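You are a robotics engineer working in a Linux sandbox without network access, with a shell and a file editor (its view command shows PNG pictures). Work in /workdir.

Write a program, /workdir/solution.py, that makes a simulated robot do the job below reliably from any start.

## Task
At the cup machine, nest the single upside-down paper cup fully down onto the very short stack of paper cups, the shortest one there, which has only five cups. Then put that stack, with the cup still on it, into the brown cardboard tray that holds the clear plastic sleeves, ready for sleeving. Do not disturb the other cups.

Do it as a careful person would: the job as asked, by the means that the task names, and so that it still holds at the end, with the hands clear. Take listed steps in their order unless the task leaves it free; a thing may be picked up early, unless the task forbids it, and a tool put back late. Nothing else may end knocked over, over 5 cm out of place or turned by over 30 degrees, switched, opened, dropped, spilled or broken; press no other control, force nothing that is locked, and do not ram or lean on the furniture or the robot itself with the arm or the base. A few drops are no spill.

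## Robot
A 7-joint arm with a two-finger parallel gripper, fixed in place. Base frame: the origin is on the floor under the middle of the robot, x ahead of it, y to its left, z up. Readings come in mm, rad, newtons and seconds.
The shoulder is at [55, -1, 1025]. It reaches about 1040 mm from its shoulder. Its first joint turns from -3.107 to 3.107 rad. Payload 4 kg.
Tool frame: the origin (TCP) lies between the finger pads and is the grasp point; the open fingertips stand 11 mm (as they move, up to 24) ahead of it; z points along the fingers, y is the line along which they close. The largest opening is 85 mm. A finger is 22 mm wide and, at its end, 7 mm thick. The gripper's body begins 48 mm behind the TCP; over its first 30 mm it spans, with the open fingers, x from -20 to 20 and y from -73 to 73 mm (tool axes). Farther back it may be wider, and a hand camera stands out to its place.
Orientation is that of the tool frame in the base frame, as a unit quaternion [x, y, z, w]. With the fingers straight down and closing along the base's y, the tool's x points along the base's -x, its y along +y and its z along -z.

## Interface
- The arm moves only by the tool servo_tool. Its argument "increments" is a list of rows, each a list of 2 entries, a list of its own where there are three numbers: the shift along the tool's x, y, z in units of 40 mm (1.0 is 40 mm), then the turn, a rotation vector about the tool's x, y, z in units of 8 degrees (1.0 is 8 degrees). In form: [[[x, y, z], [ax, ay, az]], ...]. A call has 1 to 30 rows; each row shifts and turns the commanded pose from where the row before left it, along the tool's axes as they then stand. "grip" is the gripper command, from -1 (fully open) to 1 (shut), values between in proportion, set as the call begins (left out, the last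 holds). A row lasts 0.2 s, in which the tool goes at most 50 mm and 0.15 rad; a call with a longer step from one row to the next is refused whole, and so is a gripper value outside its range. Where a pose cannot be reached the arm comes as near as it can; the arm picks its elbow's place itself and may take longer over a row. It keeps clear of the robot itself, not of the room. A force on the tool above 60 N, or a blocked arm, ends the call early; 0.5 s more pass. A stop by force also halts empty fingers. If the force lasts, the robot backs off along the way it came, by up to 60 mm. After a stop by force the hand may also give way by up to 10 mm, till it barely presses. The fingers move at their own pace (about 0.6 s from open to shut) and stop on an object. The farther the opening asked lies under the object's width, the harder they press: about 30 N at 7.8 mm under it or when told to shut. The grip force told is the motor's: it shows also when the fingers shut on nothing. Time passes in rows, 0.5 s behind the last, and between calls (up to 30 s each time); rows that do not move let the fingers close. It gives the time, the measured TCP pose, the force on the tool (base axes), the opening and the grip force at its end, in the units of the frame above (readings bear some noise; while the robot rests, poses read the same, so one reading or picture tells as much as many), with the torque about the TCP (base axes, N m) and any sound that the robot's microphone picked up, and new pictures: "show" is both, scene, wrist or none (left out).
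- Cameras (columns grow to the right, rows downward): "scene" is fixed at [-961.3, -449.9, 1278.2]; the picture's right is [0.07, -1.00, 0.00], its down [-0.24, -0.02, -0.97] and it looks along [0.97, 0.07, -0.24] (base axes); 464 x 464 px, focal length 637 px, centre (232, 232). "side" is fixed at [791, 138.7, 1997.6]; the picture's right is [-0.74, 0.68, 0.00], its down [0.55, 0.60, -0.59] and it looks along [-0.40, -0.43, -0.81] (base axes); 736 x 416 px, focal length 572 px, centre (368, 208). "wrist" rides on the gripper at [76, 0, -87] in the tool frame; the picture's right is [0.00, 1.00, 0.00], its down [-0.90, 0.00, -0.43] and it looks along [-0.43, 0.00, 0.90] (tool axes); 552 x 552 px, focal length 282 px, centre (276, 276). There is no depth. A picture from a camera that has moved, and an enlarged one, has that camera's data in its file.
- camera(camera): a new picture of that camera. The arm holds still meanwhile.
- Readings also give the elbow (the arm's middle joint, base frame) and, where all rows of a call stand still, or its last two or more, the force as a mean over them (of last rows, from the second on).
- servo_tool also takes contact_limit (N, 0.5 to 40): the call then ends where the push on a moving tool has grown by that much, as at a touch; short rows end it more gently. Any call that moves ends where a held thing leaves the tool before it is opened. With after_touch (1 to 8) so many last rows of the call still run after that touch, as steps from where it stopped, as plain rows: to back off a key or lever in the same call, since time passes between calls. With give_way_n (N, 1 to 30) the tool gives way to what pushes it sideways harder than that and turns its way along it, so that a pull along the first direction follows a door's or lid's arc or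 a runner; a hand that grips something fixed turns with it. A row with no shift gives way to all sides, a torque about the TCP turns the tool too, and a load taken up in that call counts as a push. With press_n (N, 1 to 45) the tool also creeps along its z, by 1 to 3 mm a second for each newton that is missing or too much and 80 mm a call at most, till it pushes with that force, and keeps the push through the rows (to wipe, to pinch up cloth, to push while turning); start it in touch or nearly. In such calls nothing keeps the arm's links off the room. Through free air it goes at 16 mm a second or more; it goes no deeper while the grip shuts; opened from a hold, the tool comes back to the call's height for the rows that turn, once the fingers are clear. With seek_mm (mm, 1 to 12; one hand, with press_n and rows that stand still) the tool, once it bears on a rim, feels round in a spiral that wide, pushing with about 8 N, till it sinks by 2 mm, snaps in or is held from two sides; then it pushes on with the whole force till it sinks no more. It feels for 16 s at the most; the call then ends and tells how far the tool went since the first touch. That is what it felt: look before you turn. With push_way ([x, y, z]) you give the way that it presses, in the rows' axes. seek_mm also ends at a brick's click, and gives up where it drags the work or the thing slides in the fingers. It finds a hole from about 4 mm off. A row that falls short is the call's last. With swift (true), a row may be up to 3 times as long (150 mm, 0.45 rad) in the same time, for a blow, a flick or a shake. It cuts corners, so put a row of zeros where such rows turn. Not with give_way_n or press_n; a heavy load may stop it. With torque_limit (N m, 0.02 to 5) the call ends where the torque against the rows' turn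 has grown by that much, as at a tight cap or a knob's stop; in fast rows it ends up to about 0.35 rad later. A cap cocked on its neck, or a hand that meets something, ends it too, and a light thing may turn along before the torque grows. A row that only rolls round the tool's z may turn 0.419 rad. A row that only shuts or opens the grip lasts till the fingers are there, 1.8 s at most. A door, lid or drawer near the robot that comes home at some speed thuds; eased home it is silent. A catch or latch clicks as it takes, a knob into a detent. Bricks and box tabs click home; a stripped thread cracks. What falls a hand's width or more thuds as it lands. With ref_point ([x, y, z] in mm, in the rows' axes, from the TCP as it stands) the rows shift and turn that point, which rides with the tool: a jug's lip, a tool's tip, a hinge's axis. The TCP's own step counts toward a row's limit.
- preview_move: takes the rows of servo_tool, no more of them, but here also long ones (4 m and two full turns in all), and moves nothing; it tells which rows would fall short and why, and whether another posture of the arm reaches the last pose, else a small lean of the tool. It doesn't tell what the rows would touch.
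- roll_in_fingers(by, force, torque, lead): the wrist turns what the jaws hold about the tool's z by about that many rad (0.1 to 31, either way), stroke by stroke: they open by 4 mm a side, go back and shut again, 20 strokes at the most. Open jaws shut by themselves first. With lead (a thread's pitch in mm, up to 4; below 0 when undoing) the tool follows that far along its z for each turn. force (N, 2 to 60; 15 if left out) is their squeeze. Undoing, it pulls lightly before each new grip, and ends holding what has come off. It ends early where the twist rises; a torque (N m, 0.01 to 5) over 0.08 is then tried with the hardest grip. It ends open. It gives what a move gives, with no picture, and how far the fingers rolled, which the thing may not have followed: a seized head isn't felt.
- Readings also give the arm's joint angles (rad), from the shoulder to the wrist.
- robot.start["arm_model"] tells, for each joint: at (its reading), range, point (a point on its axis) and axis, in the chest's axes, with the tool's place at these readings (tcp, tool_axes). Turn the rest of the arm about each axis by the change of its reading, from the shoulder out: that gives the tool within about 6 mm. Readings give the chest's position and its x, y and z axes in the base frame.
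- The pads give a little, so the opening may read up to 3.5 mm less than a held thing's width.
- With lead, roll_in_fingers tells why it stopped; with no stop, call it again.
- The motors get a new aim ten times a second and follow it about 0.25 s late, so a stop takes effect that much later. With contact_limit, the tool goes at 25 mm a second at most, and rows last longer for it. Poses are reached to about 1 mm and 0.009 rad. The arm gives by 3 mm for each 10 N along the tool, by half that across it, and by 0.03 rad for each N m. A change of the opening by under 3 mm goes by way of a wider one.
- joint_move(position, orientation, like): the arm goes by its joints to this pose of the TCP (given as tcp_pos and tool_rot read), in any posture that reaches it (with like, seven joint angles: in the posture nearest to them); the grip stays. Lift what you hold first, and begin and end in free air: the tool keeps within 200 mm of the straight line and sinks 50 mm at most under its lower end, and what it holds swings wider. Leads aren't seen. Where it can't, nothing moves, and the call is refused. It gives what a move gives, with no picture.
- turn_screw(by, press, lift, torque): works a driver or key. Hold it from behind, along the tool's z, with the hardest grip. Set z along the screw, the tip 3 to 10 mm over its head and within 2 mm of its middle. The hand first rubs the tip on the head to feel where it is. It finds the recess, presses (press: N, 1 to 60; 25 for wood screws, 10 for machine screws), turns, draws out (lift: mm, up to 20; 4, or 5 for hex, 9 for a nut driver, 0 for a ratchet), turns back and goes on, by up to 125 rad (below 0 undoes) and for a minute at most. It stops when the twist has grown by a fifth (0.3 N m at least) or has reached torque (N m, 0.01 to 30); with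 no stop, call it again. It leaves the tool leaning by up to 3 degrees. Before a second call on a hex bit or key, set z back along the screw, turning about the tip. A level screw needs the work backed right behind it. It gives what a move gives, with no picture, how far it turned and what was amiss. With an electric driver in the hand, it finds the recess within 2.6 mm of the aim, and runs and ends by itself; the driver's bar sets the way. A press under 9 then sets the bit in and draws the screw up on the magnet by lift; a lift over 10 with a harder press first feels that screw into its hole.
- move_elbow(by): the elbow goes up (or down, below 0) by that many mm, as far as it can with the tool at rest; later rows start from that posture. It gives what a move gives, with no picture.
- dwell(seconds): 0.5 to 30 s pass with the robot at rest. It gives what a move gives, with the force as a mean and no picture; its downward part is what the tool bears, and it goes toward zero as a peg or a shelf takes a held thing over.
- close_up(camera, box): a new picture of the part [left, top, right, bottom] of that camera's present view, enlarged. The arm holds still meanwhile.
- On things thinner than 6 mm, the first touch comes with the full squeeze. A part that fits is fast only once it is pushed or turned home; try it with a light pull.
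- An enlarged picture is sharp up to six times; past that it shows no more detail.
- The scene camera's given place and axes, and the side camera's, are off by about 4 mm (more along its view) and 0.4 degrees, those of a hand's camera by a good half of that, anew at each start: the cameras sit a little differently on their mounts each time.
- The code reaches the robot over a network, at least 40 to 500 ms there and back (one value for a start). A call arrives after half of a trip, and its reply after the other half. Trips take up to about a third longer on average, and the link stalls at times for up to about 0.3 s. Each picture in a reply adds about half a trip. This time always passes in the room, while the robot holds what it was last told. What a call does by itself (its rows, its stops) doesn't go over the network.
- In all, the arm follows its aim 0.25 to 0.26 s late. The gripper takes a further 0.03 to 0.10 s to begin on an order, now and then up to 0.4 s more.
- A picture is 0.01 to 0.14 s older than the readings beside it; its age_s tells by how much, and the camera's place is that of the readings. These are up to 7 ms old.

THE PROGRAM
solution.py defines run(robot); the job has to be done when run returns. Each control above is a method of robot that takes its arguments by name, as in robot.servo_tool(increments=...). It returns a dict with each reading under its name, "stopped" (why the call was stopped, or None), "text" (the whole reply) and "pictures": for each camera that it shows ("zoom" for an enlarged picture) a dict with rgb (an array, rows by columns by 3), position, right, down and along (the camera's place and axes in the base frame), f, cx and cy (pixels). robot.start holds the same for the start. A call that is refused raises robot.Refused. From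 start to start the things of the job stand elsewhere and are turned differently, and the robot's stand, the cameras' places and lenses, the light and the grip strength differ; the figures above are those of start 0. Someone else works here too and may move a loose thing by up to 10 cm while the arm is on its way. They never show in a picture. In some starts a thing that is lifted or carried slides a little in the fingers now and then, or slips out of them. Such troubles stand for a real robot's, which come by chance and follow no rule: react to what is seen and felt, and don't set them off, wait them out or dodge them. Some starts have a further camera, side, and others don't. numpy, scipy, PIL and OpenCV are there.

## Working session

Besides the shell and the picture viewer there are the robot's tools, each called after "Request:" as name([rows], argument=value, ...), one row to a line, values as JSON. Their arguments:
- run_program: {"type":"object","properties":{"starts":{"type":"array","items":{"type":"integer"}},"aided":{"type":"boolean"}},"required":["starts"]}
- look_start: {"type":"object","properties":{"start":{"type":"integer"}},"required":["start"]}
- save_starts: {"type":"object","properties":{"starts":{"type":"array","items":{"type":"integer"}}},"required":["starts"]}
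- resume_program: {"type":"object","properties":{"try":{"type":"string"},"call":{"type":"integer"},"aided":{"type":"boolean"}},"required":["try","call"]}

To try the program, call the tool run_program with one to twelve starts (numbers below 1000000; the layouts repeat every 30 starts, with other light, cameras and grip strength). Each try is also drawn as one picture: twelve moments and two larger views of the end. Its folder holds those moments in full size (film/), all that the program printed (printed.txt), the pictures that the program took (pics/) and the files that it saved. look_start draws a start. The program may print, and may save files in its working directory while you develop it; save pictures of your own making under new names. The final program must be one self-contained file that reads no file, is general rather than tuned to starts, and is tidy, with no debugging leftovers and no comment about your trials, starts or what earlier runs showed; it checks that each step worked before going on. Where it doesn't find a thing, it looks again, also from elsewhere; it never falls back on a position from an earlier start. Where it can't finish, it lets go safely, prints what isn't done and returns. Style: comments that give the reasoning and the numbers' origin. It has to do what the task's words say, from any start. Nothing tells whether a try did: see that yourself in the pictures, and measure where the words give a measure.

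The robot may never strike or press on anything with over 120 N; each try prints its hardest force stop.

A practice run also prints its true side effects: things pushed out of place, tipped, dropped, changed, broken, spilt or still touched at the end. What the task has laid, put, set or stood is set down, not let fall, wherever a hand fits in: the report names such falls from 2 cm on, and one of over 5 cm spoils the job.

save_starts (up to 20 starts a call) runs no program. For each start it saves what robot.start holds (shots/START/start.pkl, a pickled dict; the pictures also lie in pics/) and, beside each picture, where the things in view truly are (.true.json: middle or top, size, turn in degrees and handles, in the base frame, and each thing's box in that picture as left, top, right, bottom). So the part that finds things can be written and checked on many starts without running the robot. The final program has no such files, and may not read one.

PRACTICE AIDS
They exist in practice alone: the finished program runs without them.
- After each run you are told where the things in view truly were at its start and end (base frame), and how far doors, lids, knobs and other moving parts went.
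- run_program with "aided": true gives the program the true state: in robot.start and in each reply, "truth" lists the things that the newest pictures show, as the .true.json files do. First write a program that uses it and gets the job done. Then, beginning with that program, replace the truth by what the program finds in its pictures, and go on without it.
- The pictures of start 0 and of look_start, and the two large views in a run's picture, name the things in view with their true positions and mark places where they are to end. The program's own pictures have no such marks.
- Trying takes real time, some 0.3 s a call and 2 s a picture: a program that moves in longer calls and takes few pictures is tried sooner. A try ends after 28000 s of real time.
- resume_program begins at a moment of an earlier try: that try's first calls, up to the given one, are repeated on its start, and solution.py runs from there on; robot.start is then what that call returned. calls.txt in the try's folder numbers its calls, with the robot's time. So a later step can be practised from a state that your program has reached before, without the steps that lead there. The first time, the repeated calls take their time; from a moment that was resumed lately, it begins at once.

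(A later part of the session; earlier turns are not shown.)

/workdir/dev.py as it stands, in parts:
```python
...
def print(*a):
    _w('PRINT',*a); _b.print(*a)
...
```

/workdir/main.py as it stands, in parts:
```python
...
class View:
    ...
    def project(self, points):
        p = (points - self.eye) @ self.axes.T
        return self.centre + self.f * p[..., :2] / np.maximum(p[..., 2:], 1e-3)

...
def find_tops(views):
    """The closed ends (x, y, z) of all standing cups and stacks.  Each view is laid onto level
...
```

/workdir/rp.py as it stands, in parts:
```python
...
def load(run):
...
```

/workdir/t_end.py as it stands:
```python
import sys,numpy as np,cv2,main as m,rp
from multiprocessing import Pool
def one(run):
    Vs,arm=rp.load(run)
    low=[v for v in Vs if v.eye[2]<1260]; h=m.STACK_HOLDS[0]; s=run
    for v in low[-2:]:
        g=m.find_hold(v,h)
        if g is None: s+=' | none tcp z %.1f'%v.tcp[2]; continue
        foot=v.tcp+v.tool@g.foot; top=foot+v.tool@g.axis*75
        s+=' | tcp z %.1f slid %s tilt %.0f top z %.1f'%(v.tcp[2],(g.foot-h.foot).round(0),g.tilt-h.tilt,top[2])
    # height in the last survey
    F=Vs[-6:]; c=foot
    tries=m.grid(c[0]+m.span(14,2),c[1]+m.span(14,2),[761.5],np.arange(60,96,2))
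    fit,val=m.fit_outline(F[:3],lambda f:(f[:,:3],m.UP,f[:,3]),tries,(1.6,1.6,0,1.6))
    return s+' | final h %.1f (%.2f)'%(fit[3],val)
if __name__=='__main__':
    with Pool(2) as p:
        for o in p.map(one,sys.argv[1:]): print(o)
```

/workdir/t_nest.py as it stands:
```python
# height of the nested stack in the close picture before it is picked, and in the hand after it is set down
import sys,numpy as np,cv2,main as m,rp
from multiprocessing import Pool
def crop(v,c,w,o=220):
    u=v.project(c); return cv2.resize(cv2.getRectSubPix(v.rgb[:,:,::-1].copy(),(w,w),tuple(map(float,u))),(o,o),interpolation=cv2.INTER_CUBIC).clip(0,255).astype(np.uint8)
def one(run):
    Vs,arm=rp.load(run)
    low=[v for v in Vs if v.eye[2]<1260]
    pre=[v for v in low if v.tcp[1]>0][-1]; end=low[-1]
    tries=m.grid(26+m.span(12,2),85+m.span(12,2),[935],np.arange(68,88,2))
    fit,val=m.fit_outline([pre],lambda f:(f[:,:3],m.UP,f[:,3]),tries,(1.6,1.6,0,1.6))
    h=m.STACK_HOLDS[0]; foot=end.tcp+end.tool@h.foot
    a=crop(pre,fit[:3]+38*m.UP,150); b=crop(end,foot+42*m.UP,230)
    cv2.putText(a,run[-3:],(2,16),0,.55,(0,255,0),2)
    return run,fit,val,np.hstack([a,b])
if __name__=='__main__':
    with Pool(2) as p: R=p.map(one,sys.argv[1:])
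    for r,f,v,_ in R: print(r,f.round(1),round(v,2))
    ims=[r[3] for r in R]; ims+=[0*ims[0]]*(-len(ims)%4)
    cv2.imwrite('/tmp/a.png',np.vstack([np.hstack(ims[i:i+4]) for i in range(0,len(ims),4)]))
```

View /workdir/runs/038_start150/film.png

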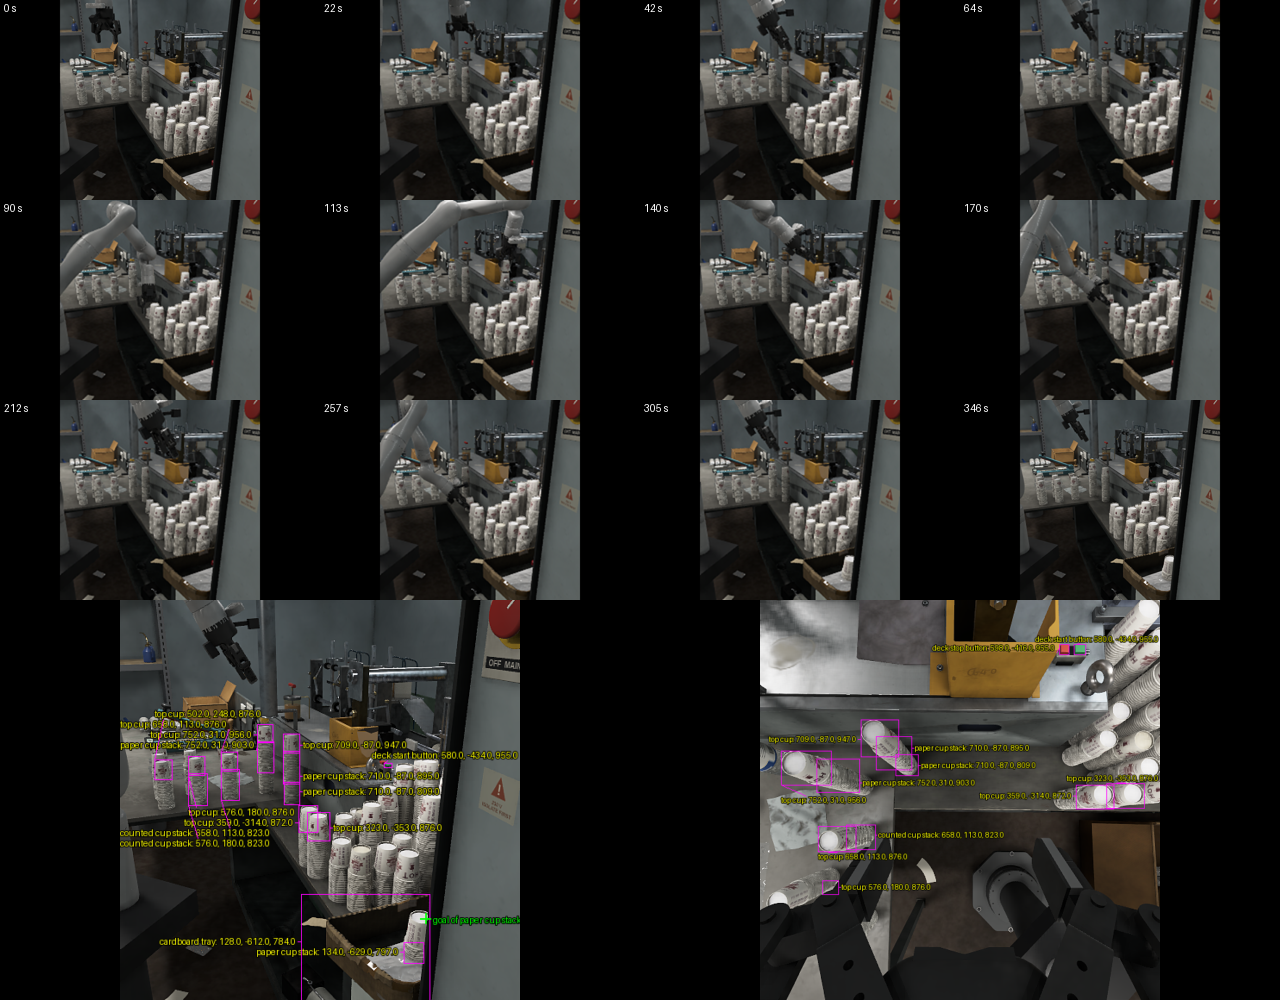

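View /workdir/runs/038_start156/film.png

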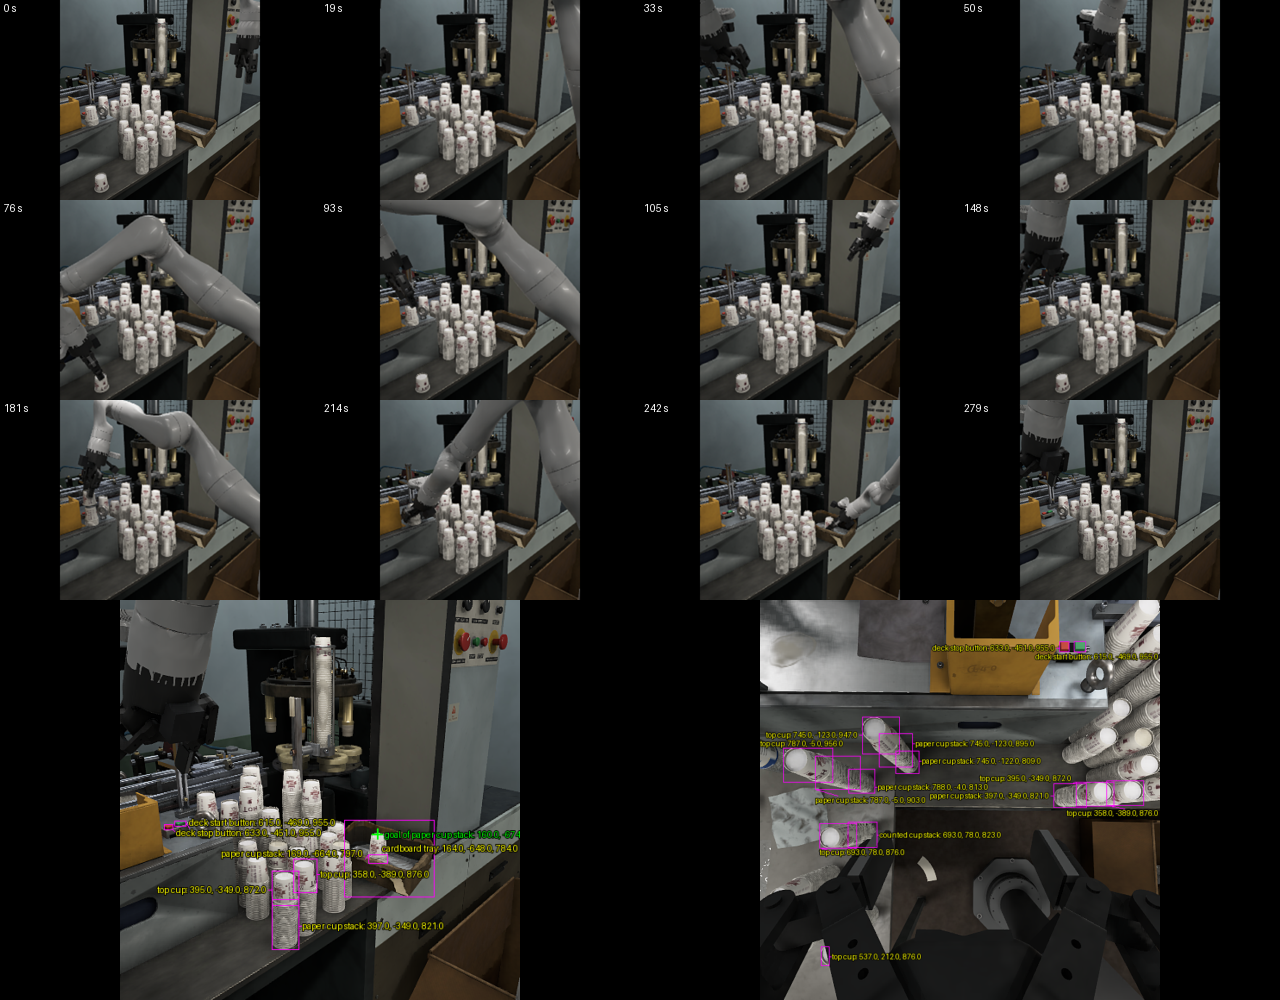

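```bash
cd /workdir && R=$(ls runs | grep '^038_') && python t_nest.py $R 2>&1 | tail -14; echo ------; python t_end.py $R 2>&1 | tail -30; echo; cut -c1-170 runs/038_start150/calls.txt | sed -n 30,100p
```

```text
038_start149 [ 26.1  83.9 935.   76.5] 0.7
038_start150 [ 14.  73. 935.  68.] 0.0
038_start151 [ 28.3  84.8 935.   75.9] 0.71
038_start152 [ 28.2  85.7 935.   76.4] 0.7
038_start153 [ 27.9  83.2 935.   76. ] 0.71
038_start154 [ 26.4  84.6 935.   76. ] 0.69
038_start155 [ 27.1  86.6 935.   75.7] 0.73
038_start156 [ 25.4  84.  935.   75.3] 0.73
038_start157 [ 27.4  84.7 935.   75.7] 0.67
038_start158 [ 25.3  84.4 935.   76.9] 0.7
038_start159 [ 27.   85.3 935.   75.9] 0.71
038_start160 [ 27.   82.9 935.   75.5] 0.69
------
038_start149 | tcp z 939.5 slid [ 1. -0. -1.] tilt -0 top z 987.9 | tcp z 789.2 slid [ 0. -0. -1.] tilt -0 top z 836.8 | final h 71.5 (0.52)
038_start150 | tcp z 940.0 slid [-4. -0.  3.] tilt 9 top z 980.8 | tcp z 792.9 slid [-4.  0.  4.] tilt 9 top z 833.2 | final h 71.2 (0.49)
038_start151 | tcp z 940.1 slid [ 2.  1. -1.] tilt 0 top z 988.9 | tcp z 789.0 slid [ 2.  1. -1.] tilt 0 top z 837.4 | final h 71.9 (0.51)
038_start152 | tcp z 939.5 slid [ 1.  1. -2.] tilt -1 top z 988.6 | tcp z 788.8 slid [ 1.  1. -0.] tilt 0 top z 837.1 | final h 68.6 (0.49)
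038_start153 | tcp z 936.9 slid [-8.  2. -3.] tilt -3 top z 980.7 | tcp z 795.4 slid [-0.  2.  6.] tilt 12 top z 836.0 | final h 95.6 (0.46)
038_start154 | tcp z 940.0 slid [ 1.  0. -2.] tilt -0 top z 988.7 | tcp z 789.2 slid [ 1.  0. -0.] tilt 0 top z 836.9 | final h 69.8 (0.49)
038_start155 | tcp z 938.7 slid [ 1. -0.  0.] tilt -0 top z 986.1 | tcp z 789.5 slid [ 0. -0.  1.] tilt -0 top z 836.5 | final h 69.6 (0.52)
038_start156 | tcp z 938.7 slid [ 0. -1.  1.] tilt -0 top z 985.5 | tcp z 790.1 slid [ 0. -1.  1.] tilt -0 top z 836.4 | final h 70.1 (0.51)
038_start157 | tcp z 939.7 slid [ 0. -0. -0.] tilt 0 top z 987.0 | tcp z 790.1 slid [-1. -1. -1.] tilt -1 top z 836.7 | final h 69.6 (0.48)
038_start158 | tcp z 940.4 slid [1. 1. 3.] tilt 2 top z 985.8 | tcp z 793.3 slid [-2.  1.  2.] tilt 2 top z 837.1 | final h 70.1 (0.53)
038_start159 | tcp z 939.8 slid [ 1. -0.  0.] tilt -0 top z 987.2 | tcp z 789.8 slid [ 1. -0.  2.] tilt 0 top z 836.3 | final h 66.6 (0.53)
038_start160 | tcp z 939.6 slid [-8.  1.  8.] tilt 2 top z 975.2 | tcp z 800.9 slid [-9.  1.  8.] tilt 1 top z 835.7 | final h 70.6 (0.44)

30 87.4 s servo_tool
31 90.1 s servo_tool
32 91.6 s servo_tool
33 93.1 s servo_tool
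34 97.2 s servo_tool
35 103.1 s servo_tool
36 104.9 s servo_tool
37 106.1 s servo_tool
38 112.5 s servo_tool
39 113.7 s servo_tool
40 118.5 s servo_tool
41 122.3 s servo_tool
42 123.3 s servo_tool
43 129.5 s servo_tool
44 130.9 s servo_tool
45 132.6 s servo_tool
46 134.0 s servo_tool
47 135.8 s servo_tool
48 140.1 s servo_tool
49 141.5 s servo_tool
50 142.7 s servo_tool
51 145.9 s servo_tool
52 148.7 s servo_tool
53 150.2 s servo_tool
54 151.5 s servo_tool
55 152.8 s servo_tool
56 154.4 s servo_tool
57 155.5 s servo_tool
58 156.6 s servo_tool
59 160.7 s servo_tool
60 162.4 s servo_tool
61 164.5 s servo_tool
62 168.7 s move_elbow
63 169.8 s servo_tool
64 176.9 s servo_tool
65 178.1 s servo_tool
66 183.6 s servo_tool
67 187.4 s servo_tool
68 188.9 s servo_tool
69 192.4 s servo_tool
70 195.1 s servo_tool
71 197.5 s move_elbow
72 198.9 s servo_tool
73 200.4 s servo_tool
74 201.6 s servo_tool
75 212.0 s joint_move
76 213.1 s servo_tool
77 216.6 s joint_move
78 217.7 s servo_tool
79 223.2 s joint_move
80 224.3 s servo_tool
81 226.8 s joint_move
82 227.9 s servo_tool
83 230.2 s joint_move
84 231.4 s servo_tool
85 243.6 s servo_tool
86 247.3 s servo_tool
87 248.3 s servo_tool
88 251.7 s servo_tool
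89 254.3 s servo_tool
90 255.8 s servo_tool
91 257.1 s servo_tool
92 258.4 s servo_tool
93 262.6 s servo_tool
94 268.9 s servo_tool
95 270.2 s servo_tool
96 271.3 s servo_tool
97 278.7 s servo_tool
98 279.8 s servo_tool
99 282.5 s servo_tool
100 287.6 s servo_tool
```

```bash
cd /workdir && python - <<'E'
import cv2,numpy as np,glob
def sheet(run,names,out,cols=4,s=380):
    ims=[]
    for n in names:
        im=cv2.resize(cv2.imread(f'runs/{run}/pics/{n}_wrist.png'),(s,s),interpolation=cv2.INTER_AREA); cv2.putText(im,n,(4,22),0,.7,(0,255,0),2); ims.append(im)
    ims+=[0*ims[0]]*(-len(ims)%cols)
    cv2.imwrite(out,np.vstack([np.hstack(ims[i:i+cols]) for i in range(0,len(ims),cols)]))
sheet('038_start150',['051','054','058','068','083','086','098','110','114','124','131','145'],'/tmp/b.png')
print(sorted(glob.glob('runs/038_start153/pics/*wrist.png')))
E
ls runs/038_start153/film
```

```text
['runs/038_start153/pics/000_wrist.png', 'runs/038_start153/pics/005_wrist.png', 'runs/038_start153/pics/009_wrist.png', 'runs/038_start153/pics/011_wrist.png', 'runs/038_start153/pics/014_wrist.png', 'runs/038_start153/pics/021_wrist.png', 'runs/038_start153/pics/023_wrist.png', 'runs/038_start153/pics/026_wrist.png', 'runs/038_start153/pics/029_wrist.png', 'runs/038_start153/pics/031_wrist.png', 'runs/038_start153/pics/034_wrist.png', 'runs/038_start153/pics/038_wrist.png', 'runs/038_start153/pics/051_wrist.png', 'runs/038_start153/pics/054_wrist.png', 'runs/038_start153/pics/059_wrist.png', 'runs/038_start153/pics/069_wrist.png', 'runs/038_start153/pics/082_wrist.png', 'runs/038_start153/pics/088_wrist.png', 'runs/038_start153/pics/101_wrist.png', 'runs/038_start153/pics/103_wrist.png', 'runs/038_start153/pics/105_wrist.png', 'runs/038_start153/pics/108_wrist.png', 'runs/038_start153/pics/110_wrist.png',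 'runs/038_start153/pics/112_wrist.png']
00_0s.png
01_16s.png
02_32s.png
03_45s.png
04_58s.png
05_79s.png
06_104s.png
07_120s.png
08_137s.png
09_156s.png
10_199s.png
11_219s.png
```

View /tmp/b.png

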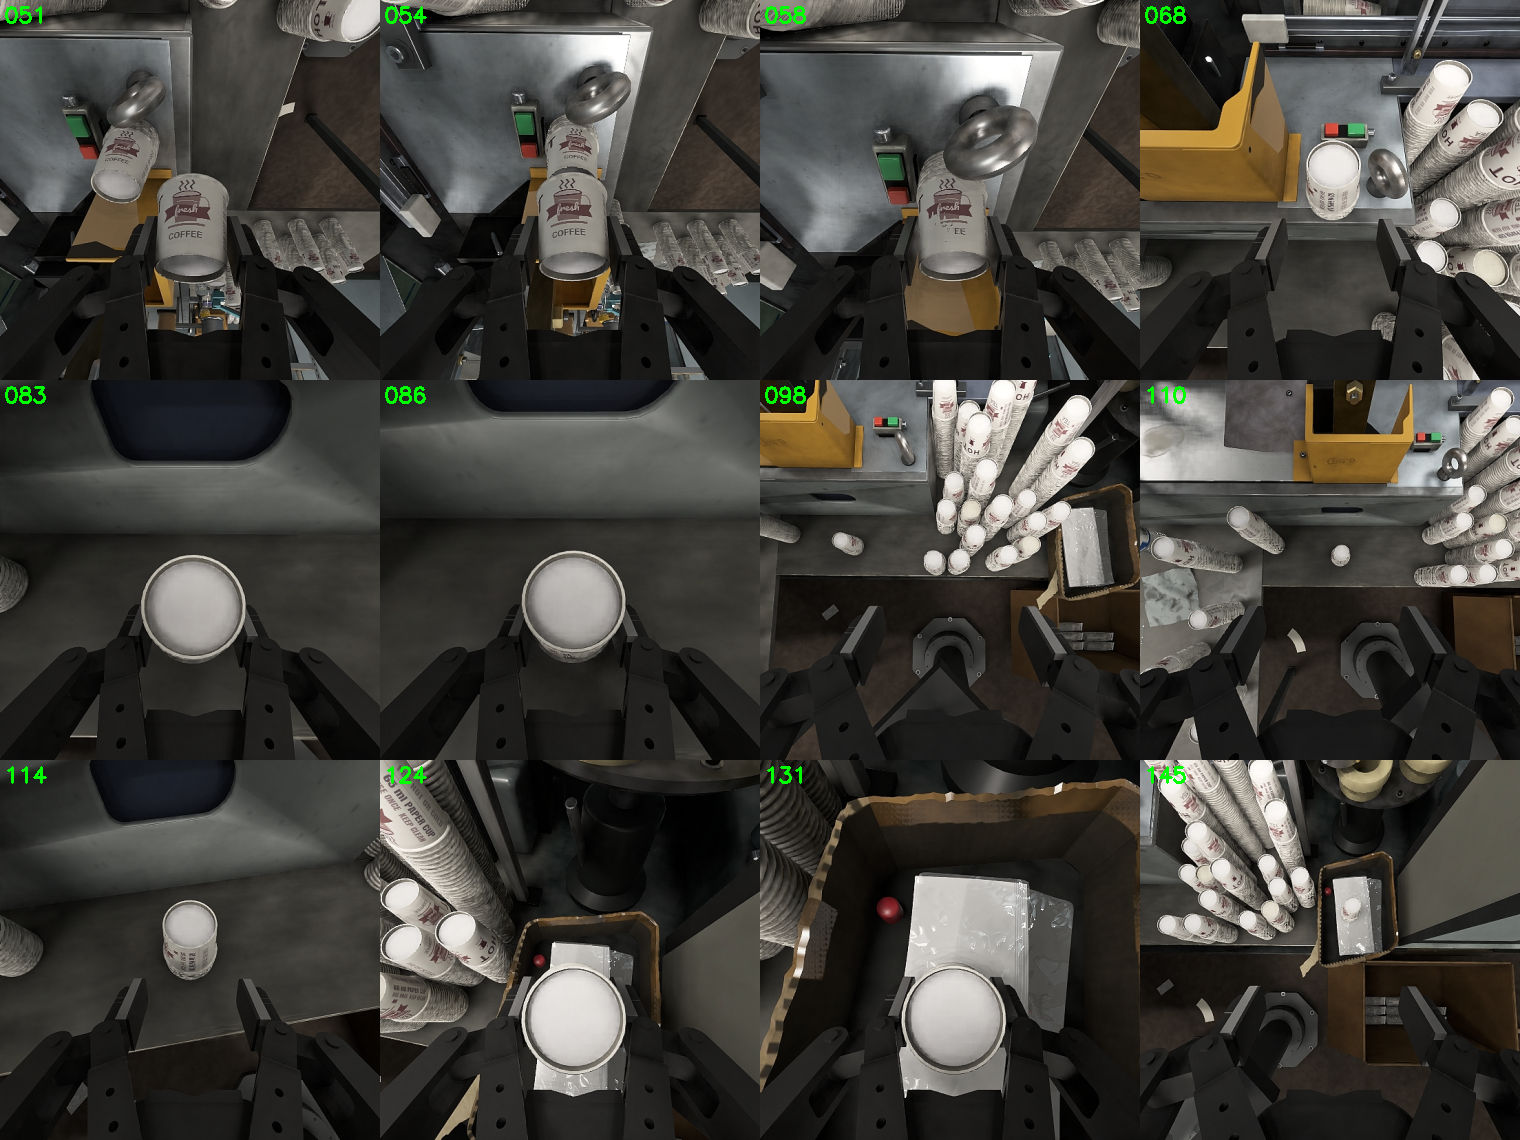

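View /tmp/a.png

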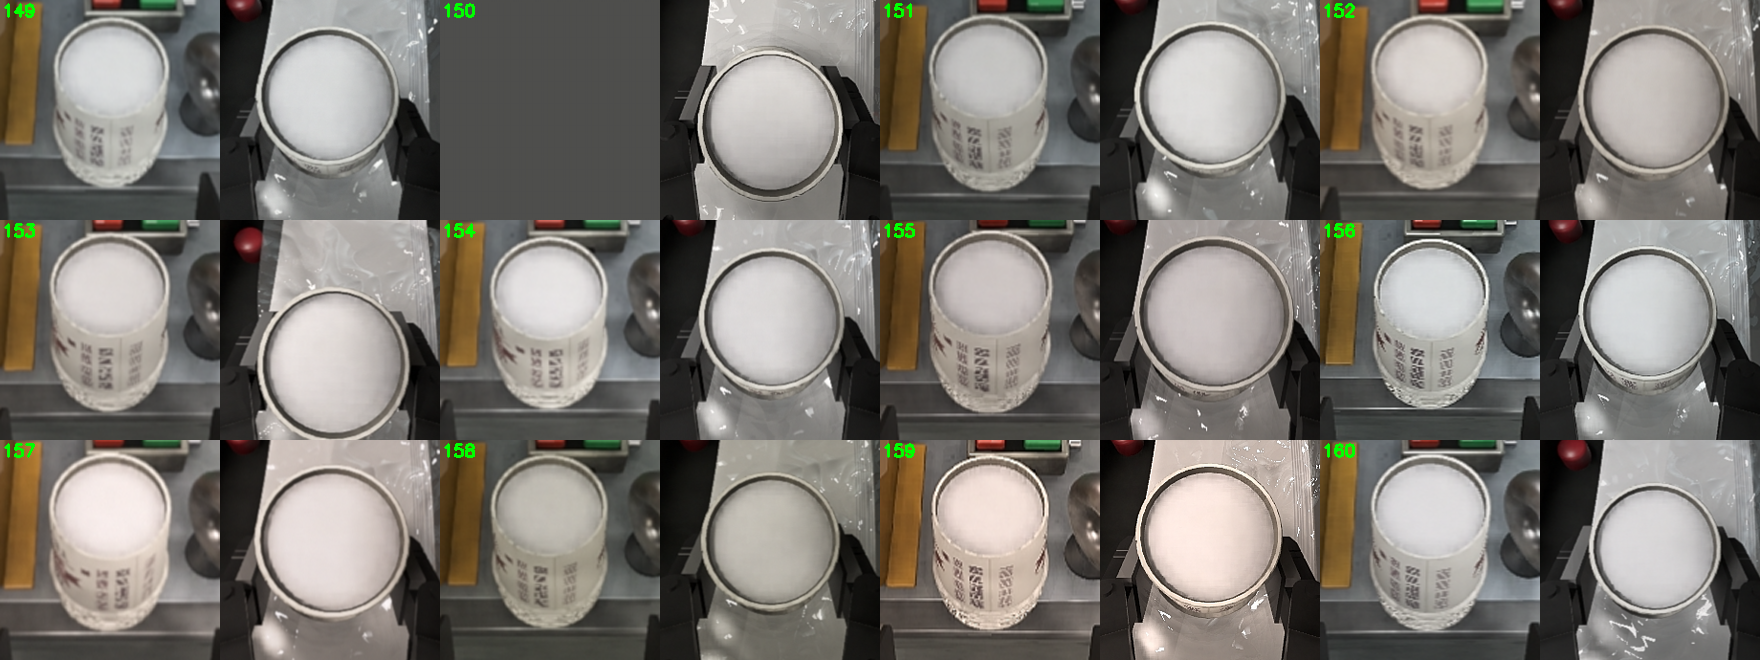

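```bash
cd /workdir && cat t_end.py && python - <<'E'
import cv2,numpy as np,main as m,rp
def crop(v,c,w,o=300):
    u=v.project(c); return cv2.resize(cv2.getRectSubPix(v.rgb[:,:,::-1].copy(),(w,w),tuple(map(float,u))),(o,o),interpolation=cv2.INTER_CUBIC).clip(0,255).astype(np.uint8)
rows=[]
for run in ('038_start153','038_start152','038_start150'):
    Vs,arm=rp.load(run)
    fin=Vs[-6:]
    tops=[t for t in m.find_tops(fin) if t[1]<-300 and t[2]<880]
    print(run,[np.round(t,1) for t in tops])
    t=tops[0]
    rows.append(np.hstack([crop(v,t-35*m.UP,70) for v in fin[:5]]))
cv2.imwrite('/tmp/b.png',np.vstack(rows))
E
sed -n '/^class Arm/,/^class Job/p' main.py
```

```text
import sys,numpy as np,cv2,main as m,rp
from multiprocessing import Pool
def one(run):
    Vs,arm=rp.load(run)
    low=[v for v in Vs if v.eye[2]<1260]; h=m.STACK_HOLDS[0]; s=run
    for v in low[-2:]:
        g=m.find_hold(v,h)
        if g is None: s+=' | none tcp z %.1f'%v.tcp[2]; continue
        foot=v.tcp+v.tool@g.foot; top=foot+v.tool@g.axis*75
        s+=' | tcp z %.1f slid %s tilt %.0f top z %.1f'%(v.tcp[2],(g.foot-h.foot).round(0),g.tilt-h.tilt,top[2])
    # height in the last survey
    F=Vs[-6:]; c=foot
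    tries=m.grid(c[0]+m.span(14,2),c[1]+m.span(14,2),[761.5],np.arange(60,96,2))
    fit,val=m.fit_outline(F[:3],lambda f:(f[:,:3],m.UP,f[:,3]),tries,(1.6,1.6,0,1.6))
    return s+' | final h %.1f (%.2f)'%(fit[3],val)
if __name__=='__main__':
    with Pool(2) as p:
        for o in p.map(one,sys.argv[1:]): print(o)
038_start153 [array([ -76., -390.,  830.])]
038_start152 [array([ -82., -396.,  825.]), array([ -12., -362.,  785.])]
038_start150 [array([ -86., -394.,  830.])]
class Arm:
    """Moves the tool in a working frame: the base frame at first, the machine's once it is found."""

    def __init__(self, robot):
        self.robot = robot
        self.rot, self.origin, self.eye_shift = np.eye(3), np.zeros(3), np.zeros(3)
        self.reply = robot.start
        self.asked = 85.0
        self.aim = self.measured()      # rows add to the commanded pose, so that is tracked

    def reframe(self, rot, origin):
        """Change to a frame given in the present one."""
        self.aim = (self.aim[0] - origin) @ rot, rot.T @ self.aim[1]
        self.rot, self.origin = self.rot @ rot, self.origin + self.rot @ origin

    def measured(self):
        return ((np.array(self.reply["tcp_pos"]) - self.origin) @ self.rot,
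                self.rot.T @ Rotation.from_quat(self.reply["tool_rot"]).as_matrix())

    @property
    def pose(self):
        at, axes = self.aim
        az = bearing(axes[:, 1]) - 90
        return Pose(at, az, np.degrees(np.arctan2(axes[:, 2] @ heading(az), -axes[2, 2])))

    @property
    def shoulder(self):
        return (SHOULDER - self.origin) @ self.rot

    @property
    def holding(self):
        """Empty fingers arrive at the opening asked for and then press no more."""
        return self.reply["gripper_force"] > 3 and self.reply["opening"] > self.asked

    def twist(self, pose):
        """az counted from the direction straight away from the robot, where the last joint ends."""
        return (pose.az - bearing(pose.at - self.shoulder)) % 360

    def raised_elbow(self, pose):
        """Where the elbow is for this pose when it is as high as it can be."""
        run = pose.backed(HAND).at - self.shoulder
        stretch = np.linalg.norm(run)
        spread = np.arccos(np.clip((stretch ** 2 + UPPER_ARM ** 2 - FOREARM ** 2) / (2 * stretch * UPPER_ARM), -1, 1))
        slope = np.arcsin(run[2] / stretch) + spread
        return self.shoulder + UPPER_ARM * (np.cos(slope) * heading(bearing(run)) + np.sin(slope) * UP)

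    def strain(self, pose):
        """By how many mm or degrees a pose lies beyond what the arm does well with its elbow up.  The
        limits keep a little short of the stretched arm's 735 mm, of the wrist's 117 degrees, and of a
        level hand, beyond which the forearm would come down to the height of the furniture."""
        wrist = pose.backed(HAND).at
        stretch = np.linalg.norm(wrist - self.shoulder)
        bend = np.degrees(np.arccos(unit(wrist - self.raised_elbow(pose)) @ pose.axes[:, 2]))
        return max(stretch - 720, 280 - stretch, bend - 113, abs(self.twist(pose) - 180) - 140, abs(pose.tilt) - 80)

    def path(self, poses, step):
        """Poses from the present one through the given ones, a row's length apart.  The hand turns
        the way round that keeps the last joint off its end."""
        dense = []
        for a, b in zip([self.pose, *poses], poses):
            swing = (bearing(b.at - self.shoulder) - bearing(a.at - self.shoulder) + 180) % 360 - 180
            turn, lean = self.twist(b) - self.twist(a) + swing, b.tilt - a.tilt
            rows = int(np.ceil(max(np.linalg.norm(b.at - a.at) / step, np.hypot(turn, lean) / 7, 0.1)))
            dense += [Pose(a.at + (b.at - a.at) * t, a.az + turn * t, a.tilt + lean * t)
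                      for t in np.arange(1, rows + 1) / rows]
        return dense

    def rows_to(self, pose):
        """The rows from the aim to a pose close by: one, unless a stop has left the tool askew."""
        at, axes = self.aim
        self.aim = pose.at, pose.axes
        turn = Rotation.from_matrix(axes.T @ pose.axes).as_rotvec(degrees=True) / 8
        count = int(np.linalg.norm(turn)) + 1
        shifts = [(pose.at - at) @ axes / 40] + [np.zeros(3)] * (count - 1)
        return [[shift.tolist(), (turn / count).tolist()] for shift in shifts]

    def move(self, *poses, step=35, **options):
        """Go through the poses; gives the reason if the arm stopped on the way."""
        path = self.path(poses, step)
        while path:
            rows = []
            while path and len(rows) < 30:
                rows += self.rows_to(path.pop(0))
            try:
                self.reply = self.robot.servo_tool(increments=rows, **options)
            except self.robot.Refused as why:
                self.aim = self.measured()
                return str(why)
            at, axes = self.measured()
            slant = Rotation.from_matrix(axes @ self.aim[1].T).as_rotvec()
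            if self.reply["stopped"] or np.linalg.norm(at - self.aim[0]) > 12 or np.linalg.norm(slant) > 0.07:
                self.aim = at, axes
                return self.reply["stopped"] or "the arm fell short"
            # Part of what the servo leaves is lasting and part is new with every move, so half of
            # it is taken into the next one.
            self.aim = (self.aim[0] + at) / 2, Rotation.from_rotvec(slant / 2).as_matrix() @ self.aim[1]
        return None

    def go(self, *poses, **options):
        """A move that has to arrive."""
        stopped = self.move(*poses, **options)
        if stopped:
            raise Setback(stopped)

    def settle(self, pose, **options):
        """Go to a pose and take out what the servo leaves, which can be 2 or 3 mm."""
        for _ in range(4):
            self.go(pose, step=20, **options)
            if np.linalg.norm(self.measured()[0] - pose.at) < 1.3:
                break

    def grip(self, opening):
        self.asked = opening
        self.reply = self.robot.servo_tool(increments=[STILL] * 2, grip=1 - 2 * opening / 85)

    def look(self):
        """A picture is a little older than its readings, so the arm first comes to rest."""
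        self.reply = self.robot.servo_tool(increments=[STILL], show="wrist")
        if not self.reply["pictures"]:
            self.reply = self.robot.camera(camera="wrist")
        return View(self.reply["pictures"]["wrist"], self)

    # The servo lets the elbow wander, most of all while the upper arm stands upright, and in the end
    # a joint runs into its stop.  These two bring it back.

    def raise_elbow(self):
        sag = self.raised_elbow(self.pose)[2] - self.reply["elbow"][2]
        if sag > 30:
            with contextlib.suppress(self.robot.Refused):
                self.reply = self.robot.move_elbow(by=float(sag))

    def swing(self, pose):
        """Go through free air by the joints, to a posture with the elbow up and the wrist in
        mid-range; tells whether the robot found a way."""
        at, axes = self.origin + self.rot @ pose.at, self.rot @ pose.axes
        like = [np.radians(bearing(at - SHOULDER)), 0.2, 0, 1.3, 0, 1.6, np.radians(self.twist(pose) - 180)]
        try:
            self.reply = self.robot.joint_move(position=at.tolist(), like=like,
                                               orientation=Rotation.from_matrix(axes).as_quat().tolist())
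        except self.robot.Refused:
            return False
        self.aim = self.measured()
        return not self.reply["stopped"]


# ------------------------------------------------------------------------------------------ the job

def camera_pose(x, y, z, az, tilt=-30):
    """The pose that puts the camera at a point; at a tilt of -25 it looks straight down."""
    return Pose(np.array([x, y, z]) - tool_axes(az, tilt) @ CAMERA_ON_HAND, az, tilt)


# Looking poses, with the fingers well above the guard.  The survey of the ledge begins in the middle,
# where there is most room for a change of posture; its third pose is over the tray's end.  A top
# needs three views: those on the deck show from y = -60, at the picture's edge, to y = 240, beyond
# which the guard hides them, so four poses lie in that range.
GUARD_VIEWS = [camera_pose(-140, 330, 1280, 180), camera_pose(-110, 240, 1280, 240),
               camera_pose(-110, 150, 1280, 120)]
LEDGE_VIEWS = [camera_pose(x, y, 1280, 180)
               for x, y in ((-180, -60), (-120, -220), (-190, -370), (-110, 20), (-100, 130), (-150, 230))]
HIGH = 1170.0                                   # the TCP's height in those poses


class Job:
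```

View /tmp/b.png

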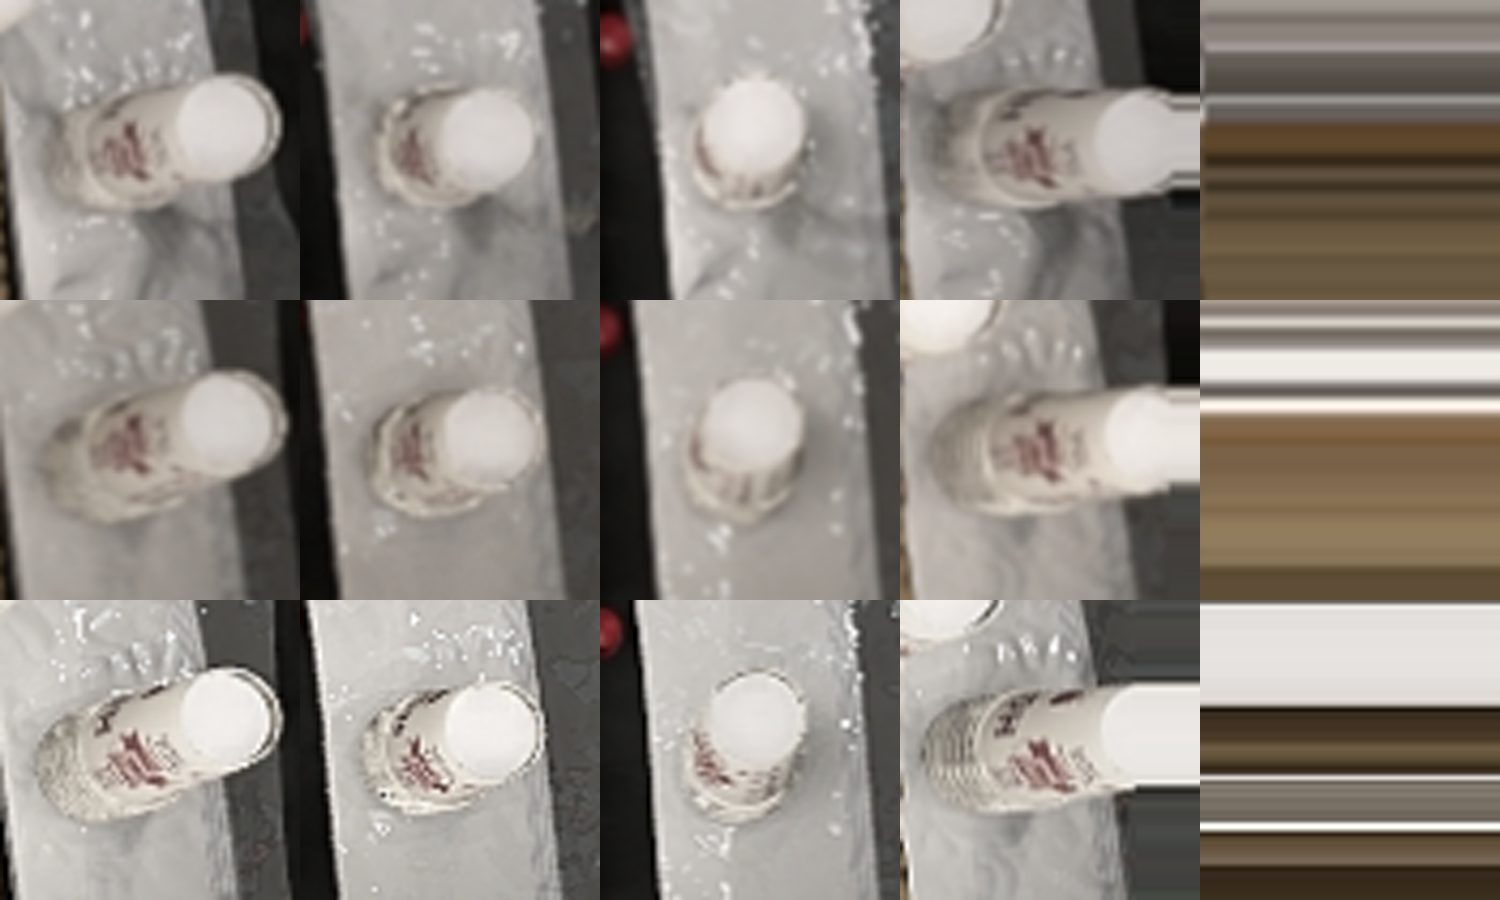

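View /workdir/runs/038_start153/film.png

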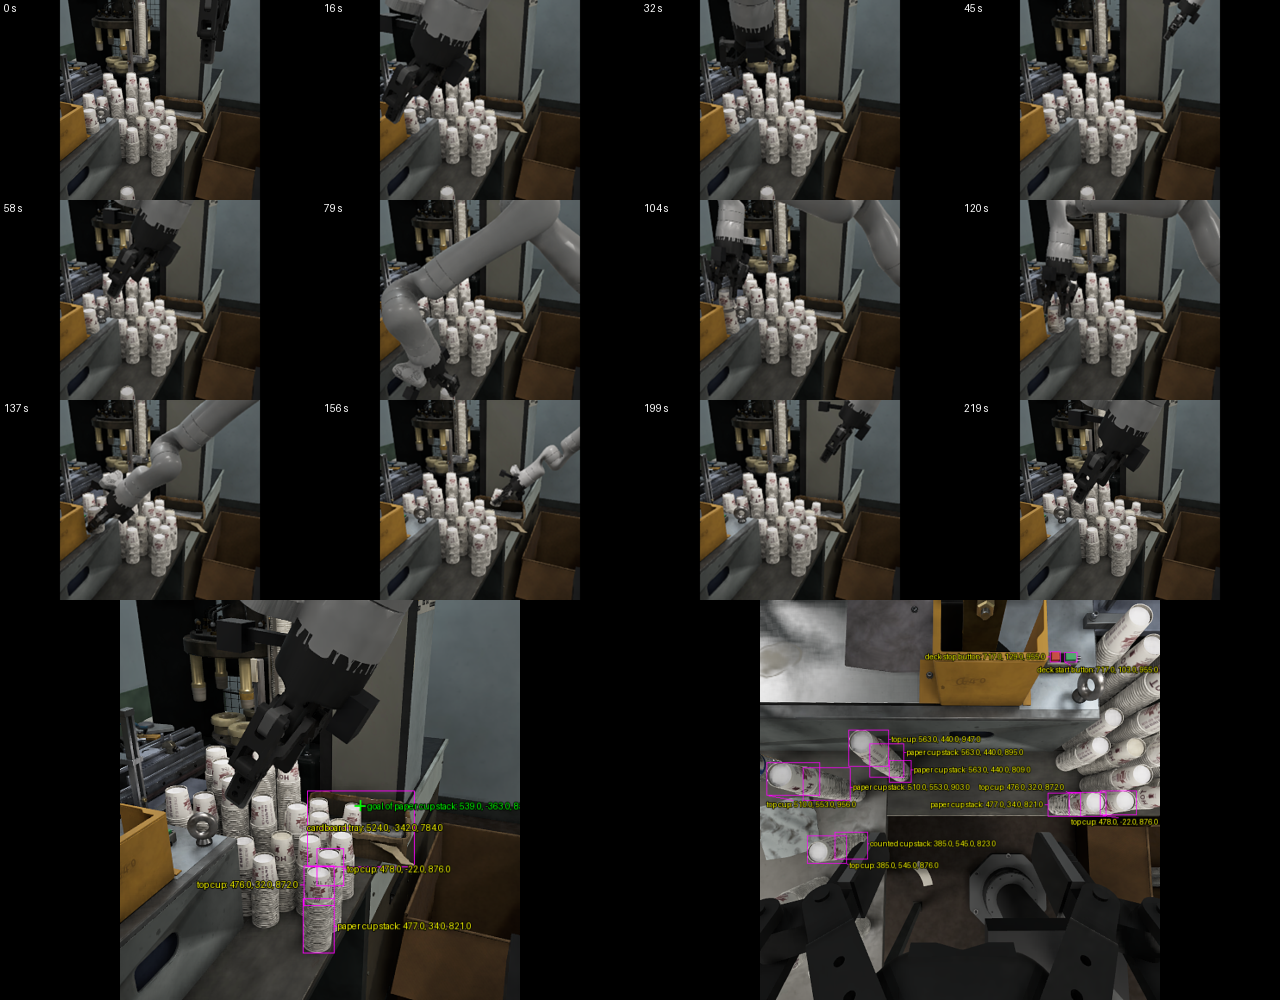

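```bash
cd /workdir && cat runs/038_start150/pics/068_wrist.json; echo; cat runs/038_start150/pics/083_wrist.json; echo; sed -n 40,72p runs/038_start150/calls.txt | tr '\n' ';'; echo; sed -n '/^class Job/,/def in_tray/p' main.py; cat dev.py | head -70
```

```text
{"position": [502.2, -321.6, 1128.3], "right": [-0.702, -0.7122, -0.0007], "down": [-0.6706, 0.6615, -0.3359], "along": [0.2397, -0.2353, -0.9419], "f": 282.1, "cx": 276.0, "cy": 276.0, "age_s": 0.031}
{"position": [549.4, -178.4, 923.6], "right": [-0.7037, -0.7105, -0.0028], "down": [-0.668, 0.663, -0.338], "along": [0.242, -0.236, -0.9411], "f": 282.1, "cx": 276.0, "cy": 276.0, "age_s": 0.014}
40 118.5 s servo_tool;41 122.3 s servo_tool;42 123.3 s servo_tool;43 129.5 s servo_tool;44 130.9 s servo_tool;45 132.6 s servo_tool;46 134.0 s servo_tool;47 135.8 s servo_tool;48 140.1 s servo_tool;49 141.5 s servo_tool;50 142.7 s servo_tool;51 145.9 s servo_tool;52 148.7 s servo_tool;53 150.2 s servo_tool;54 151.5 s servo_tool;55 152.8 s servo_tool;56 154.4 s servo_tool;57 155.5 s servo_tool;58 156.6 s servo_tool;59 160.7 s servo_tool;60 162.4 s servo_tool;61 164.5 s servo_tool;62 168.7 s move_elbow;63 169.8 s servo_tool;64 176.9 s servo_tool;65 178.1 s servo_tool;66 183.6 s servo_tool;67 187.4 s servo_tool;68 188.9 s servo_tool;69 192.4 s servo_tool;70 195.1 s servo_tool;71 197.5 s move_elbow;72 198.9 s servo_tool;
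class Job:
    def __init__(self, robot):
        self.arm = Arm(robot)
        self.cup = self.stack = self.tray = self.hold = None
        self.others = []                        # the tall stacks, as obstacles
        self.machine_found = self.nested = False
        self.handled = False                    # only then can cups have fallen over

    # Planning

    def obstacles(self, *wanted):
        """All that the hand must keep off: everything but the cups it is after."""
        loose = [cups.obstacle for cups in (self.cup, self.stack)
                 if cups and not any(cups is other for other in wanted)]
        return MACHINE + self.others + loose + ([] if self.tray is None else tray_walls(self.tray))

    def clearest(self, options, obstacles, stages=lambda pose: [pose]):
        """The pose that leaves the open hand the most room in all its stages, or None if each is out
        of reach or within 2 mm of something.  Among equals, the one that needs the least turning."""
        best, lowest = None, np.inf
        hand = hand_points(OPEN)
        for pose in options:
            if max(map(self.arm.strain, stages(pose))) < 0:
                room = gaps(hand, stages(pose), obstacles)
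                cost = (np.maximum(30 - room, 0) ** 2).sum()
                cost += 0.3 * abs(self.arm.twist(pose) - self.arm.twist(self.arm.pose))
                if room.min() > 2 and cost < lowest:
                    best, lowest = pose, cost
        return best

    def grasp_pose(self, cups, hold):
        return self.clearest(cups.grasps(hold), self.obstacles(cups),
                             lambda pose: [pose, pose.backed(30), pose.backed(70)])

    def nest_pose(self, hold):
        seat = self.stack.foot + (NESTED - CUP) * UP
        return self.clearest([hold.pose(seat, az) for az in np.arange(0, 360, 5)], self.obstacles(self.stack),
                             lambda pose: [pose, pose.shifted(25 * UP), pose.shifted(HOVER * UP)])

    def travel(self, goal):
        """Go to a pose by the shortest of some simple routes (straight, or level at some height and
        perhaps drawn back from the machine) that stays within reach and keeps 25 mm from everything
        that neither of its ends is nearer to.  Failing that, the margins of the reach are used up."""
        start, obstacles = self.arm.pose, self.obstacles()
        points = load_points(self.hold) if self.hold else hand_points(self.arm.asked)
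        needed = np.minimum(gaps(points, [start, goal], obstacles), 25) - 1
        allowed = max(self.arm.strain(start), self.arm.strain(goal), 0)
        routes = [[goal]]
        for z, back, turned in itertools.product(np.arange(min(start.at[2], goal.at[2]), HIGH + 35, 35),
                                                 (np.inf, -120, -190), ((start, goal), (start, start), (goal, goal))):
            routes.append([like._replace(at=np.array([min(end.at[0], back), end.at[1], z]))
                           for end, like in zip((start, goal), turned)] + [goal])
        routes.sort(key=lambda route: round(sum(np.linalg.norm(b.at - a.at) for a, b in zip([start, *route], route))))
        for slack, route in itertools.product((1, 25), routes):
            path = self.arm.path(route, 20)
            if max(map(self.arm.strain, path)) < allowed + slack and all(
                    (gaps(points, [pose], obstacles) >= needed).all() for pose in path):
                for corner in route:
                    self.arm.go(corner)
                    self.check_hand()
                    self.arm.raise_elbow()
                return
        raise Setback("no clear way for the hand")

    # Looking

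    def find_machine(self, shift):
        """Sweep the camera round the robot, at about the start pose's radius, until the guard shows."""
        arm = self.arm

        def lookout(direction):
            return Pose(arm.shoulder + shift + 380 * heading(direction) + 175 * UP, direction + 180, -45)

        def look_toward(direction):
            now = bearing(arm.pose.at - arm.shoulder)
            if not arm.swing(lookout(direction)):
                arm.go(*map(lookout, np.linspace(now, direction, int(abs(direction - now) / 10) + 2)))
            return find_guard(arm.look())[:2]

        arm.grip(85)
        start = bearing(arm.pose.at - arm.shoulder)
        for nudge, share in itertools.product((0, 5, -5), (0.5, 0.75, 0.25, 0)):
            if arm.swing(lookout(share * start + nudge)):   # out of the start posture, whatever it is
                break
        for direction in (0, 45, -45, 90, -90, 135, -135, 22, -22, 68, -68):
            place, value = look_toward(direction)
            if 0.3 < value < GUARD_FITS:                    # perhaps it is at the picture's edge: face it
                place, value = look_toward(bearing(place[:2] - arm.shoulder[:2]))
            if value > GUARD_FITS:
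                break
        else:
            raise Setback("the machine's yellow guard is nowhere to be seen")
        self.enter_frame(place)
        arm.swing(GUARD_VIEWS[0].shifted(shift))
        views = []
        for pose in GUARD_VIEWS:
            arm.go(pose.shifted(shift))
            views.append(arm.look())
        place, arm.eye_shift = refine_guard(views)
        self.enter_frame(place)
        self.machine_found = True

    def enter_frame(self, guard):
        rot = turn_z(guard[2])
        self.arm.reframe(rot, np.append(guard[:2], 0) - rot @ GUARD_MIDDLE)

    def in_tray(self, point):


# ===== dev wrapper =====
import pickle as _pk, builtins as _b, time as _t, traceback as _tb
_LOG=open('log.txt','w'); _V=[]; _S={}
def _w(*a):
    _LOG.write(' '.join(map(str,a))+'\n'); _LOG.flush()
def print(*a):
    _w('PRINT',*a); _b.print(*a)
def _f(x):
    if isinstance(x,(Cups,Hold,Pose)): return type(x).__name__+'('+','.join(_f(v) for v in x)+')'
    if isinstance(x,np.ndarray): return '['+' '.join('%.1f'%v for v in x.ravel())+']' if x.size<8 else '..'
    if isinstance(x,(float,np.floating)): return '%.2f'%x
    if isinstance(x,(tuple,list)): return '('+','.join(_f(v) for v in x)+')' if len(x)<8 else '<%d>'%len(x)
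    if isinstance(x,(str,int,bool)) or x is None: return str(x)[:70]
    return '_'
def _truth(arm):
    s=''
    if 'R' not in _S: return s
    for t in arm.reply.get('truth') or []:
        c=(np.array(t['centre'])-_S['o'])@_S['R']
        k=None
        if t['name']=='paper cup stack' and max(t['size'])<100: k='st'
        if t['name']=='top cup' and (43<c[1]<350 or c[1]<-300 or c[2]<820): k='cup'
        if k: s+=f" | {k} {_f(c)} t{t['tilt']}"
    return s
def _wrapf(name):
    f=globals()[name]
    def g(*a,**k):
        t=_t.process_time(); r=f(*a,**k); _w('   ',name,_f(r),'%.1fs'%(_t.process_time()-t)); return r
    globals()[name]=g
for _n in ('find_guard','refine_guard','find_tray','find_tops','fit_outline','find_lying'):
    if _n in globals(): _wrapf(_n)
def _wrapm(cls,name,before):
    f=getattr(cls,name)
    def g(s,*a,**k):
        if before: _w('==',name,*[_f(x) for x in a])
        r0=getattr(s,'reply',None); r=f(s,*a,**k)
        if name=='swing' and not r: _w('   swing REFUSED')
        if cls is Arm and s.reply is not r0:
            q=s.reply
            _w('  ',name,_f(s.measured()[0]),'az%.0f t%.0f'%(s.pose.az%360,s.pose.tilt),'op',q['opening'],q['gripper_force'],'T',q['time'],('q '+' '.join('%.1f'%v for v in q['joint angles'])+' e'+_f(((np.array(q['elbow'])-s.origin)@s.rot).round())) if name in('move','swing','raise_elbow') else '',(q['stopped'] or '')[:70],('#%d'%len(_V)+_truth(s)) if name=='look' else '')
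            if name=='look':
                _V.append(dict(pic=dict(q['pictures']['wrist']),tcp_pos=q['tcp_pos'],tool_rot=q['tool_rot'],rot=s.rot,origin=s.origin,eye_shift=s.eye_shift,truth=q.get('truth'),S=dict(_S),hold=tuple(_S['job'].hold or ())))
                _V[-1]['S'].pop('job')
        return r
    setattr(cls,name,g)
for _n in ('move','grip','look','swing','raise_elbow'): _wrapm(Arm,_n,False)
for _n in ('find_machine','survey','pick','nest','draw_forward','deliver','free_hand','release','lower','stand_up','set_aside','press_home','feel_for_cup','put_right','fallen'):
    if hasattr(Job,_n): _wrapm(Job,_n,True)
_init=Job.__init__
def _i(s,robot): _init(s,robot); _S['job']=s
Job.__init__=_i
_run=run
def run(robot):
    tr=[t for t in robot.start.get('truth') or [] if t['name']=='cardboard tray']
    if tr:
        _S['R']=turn_z(tr[0]['yaw']+90); _S['o']=np.array(tr[0]['centre'])*[1,1,0]+_S['R']@[97,387,0]
    try:
        _run(robot)
    except BaseException:
        _w(_tb.format_exc()); raise
    finally:
        a=_S['job'].arm
        if tr: _w('frame error at stack',_f((a.origin+a.rot@[40,85,0]-_S['o'])@_S['R']-[40,85,0]),'yaw %.2f'%bearing((_S['R'].T@a.rot)[:,0]))
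        _w('FRAME',_f(a.origin),'%.2f'%bearing(a.rot[:,0]),_f(a.eye_shift))
        _pk.dump(_V,open('views.pkl','wb'))
```

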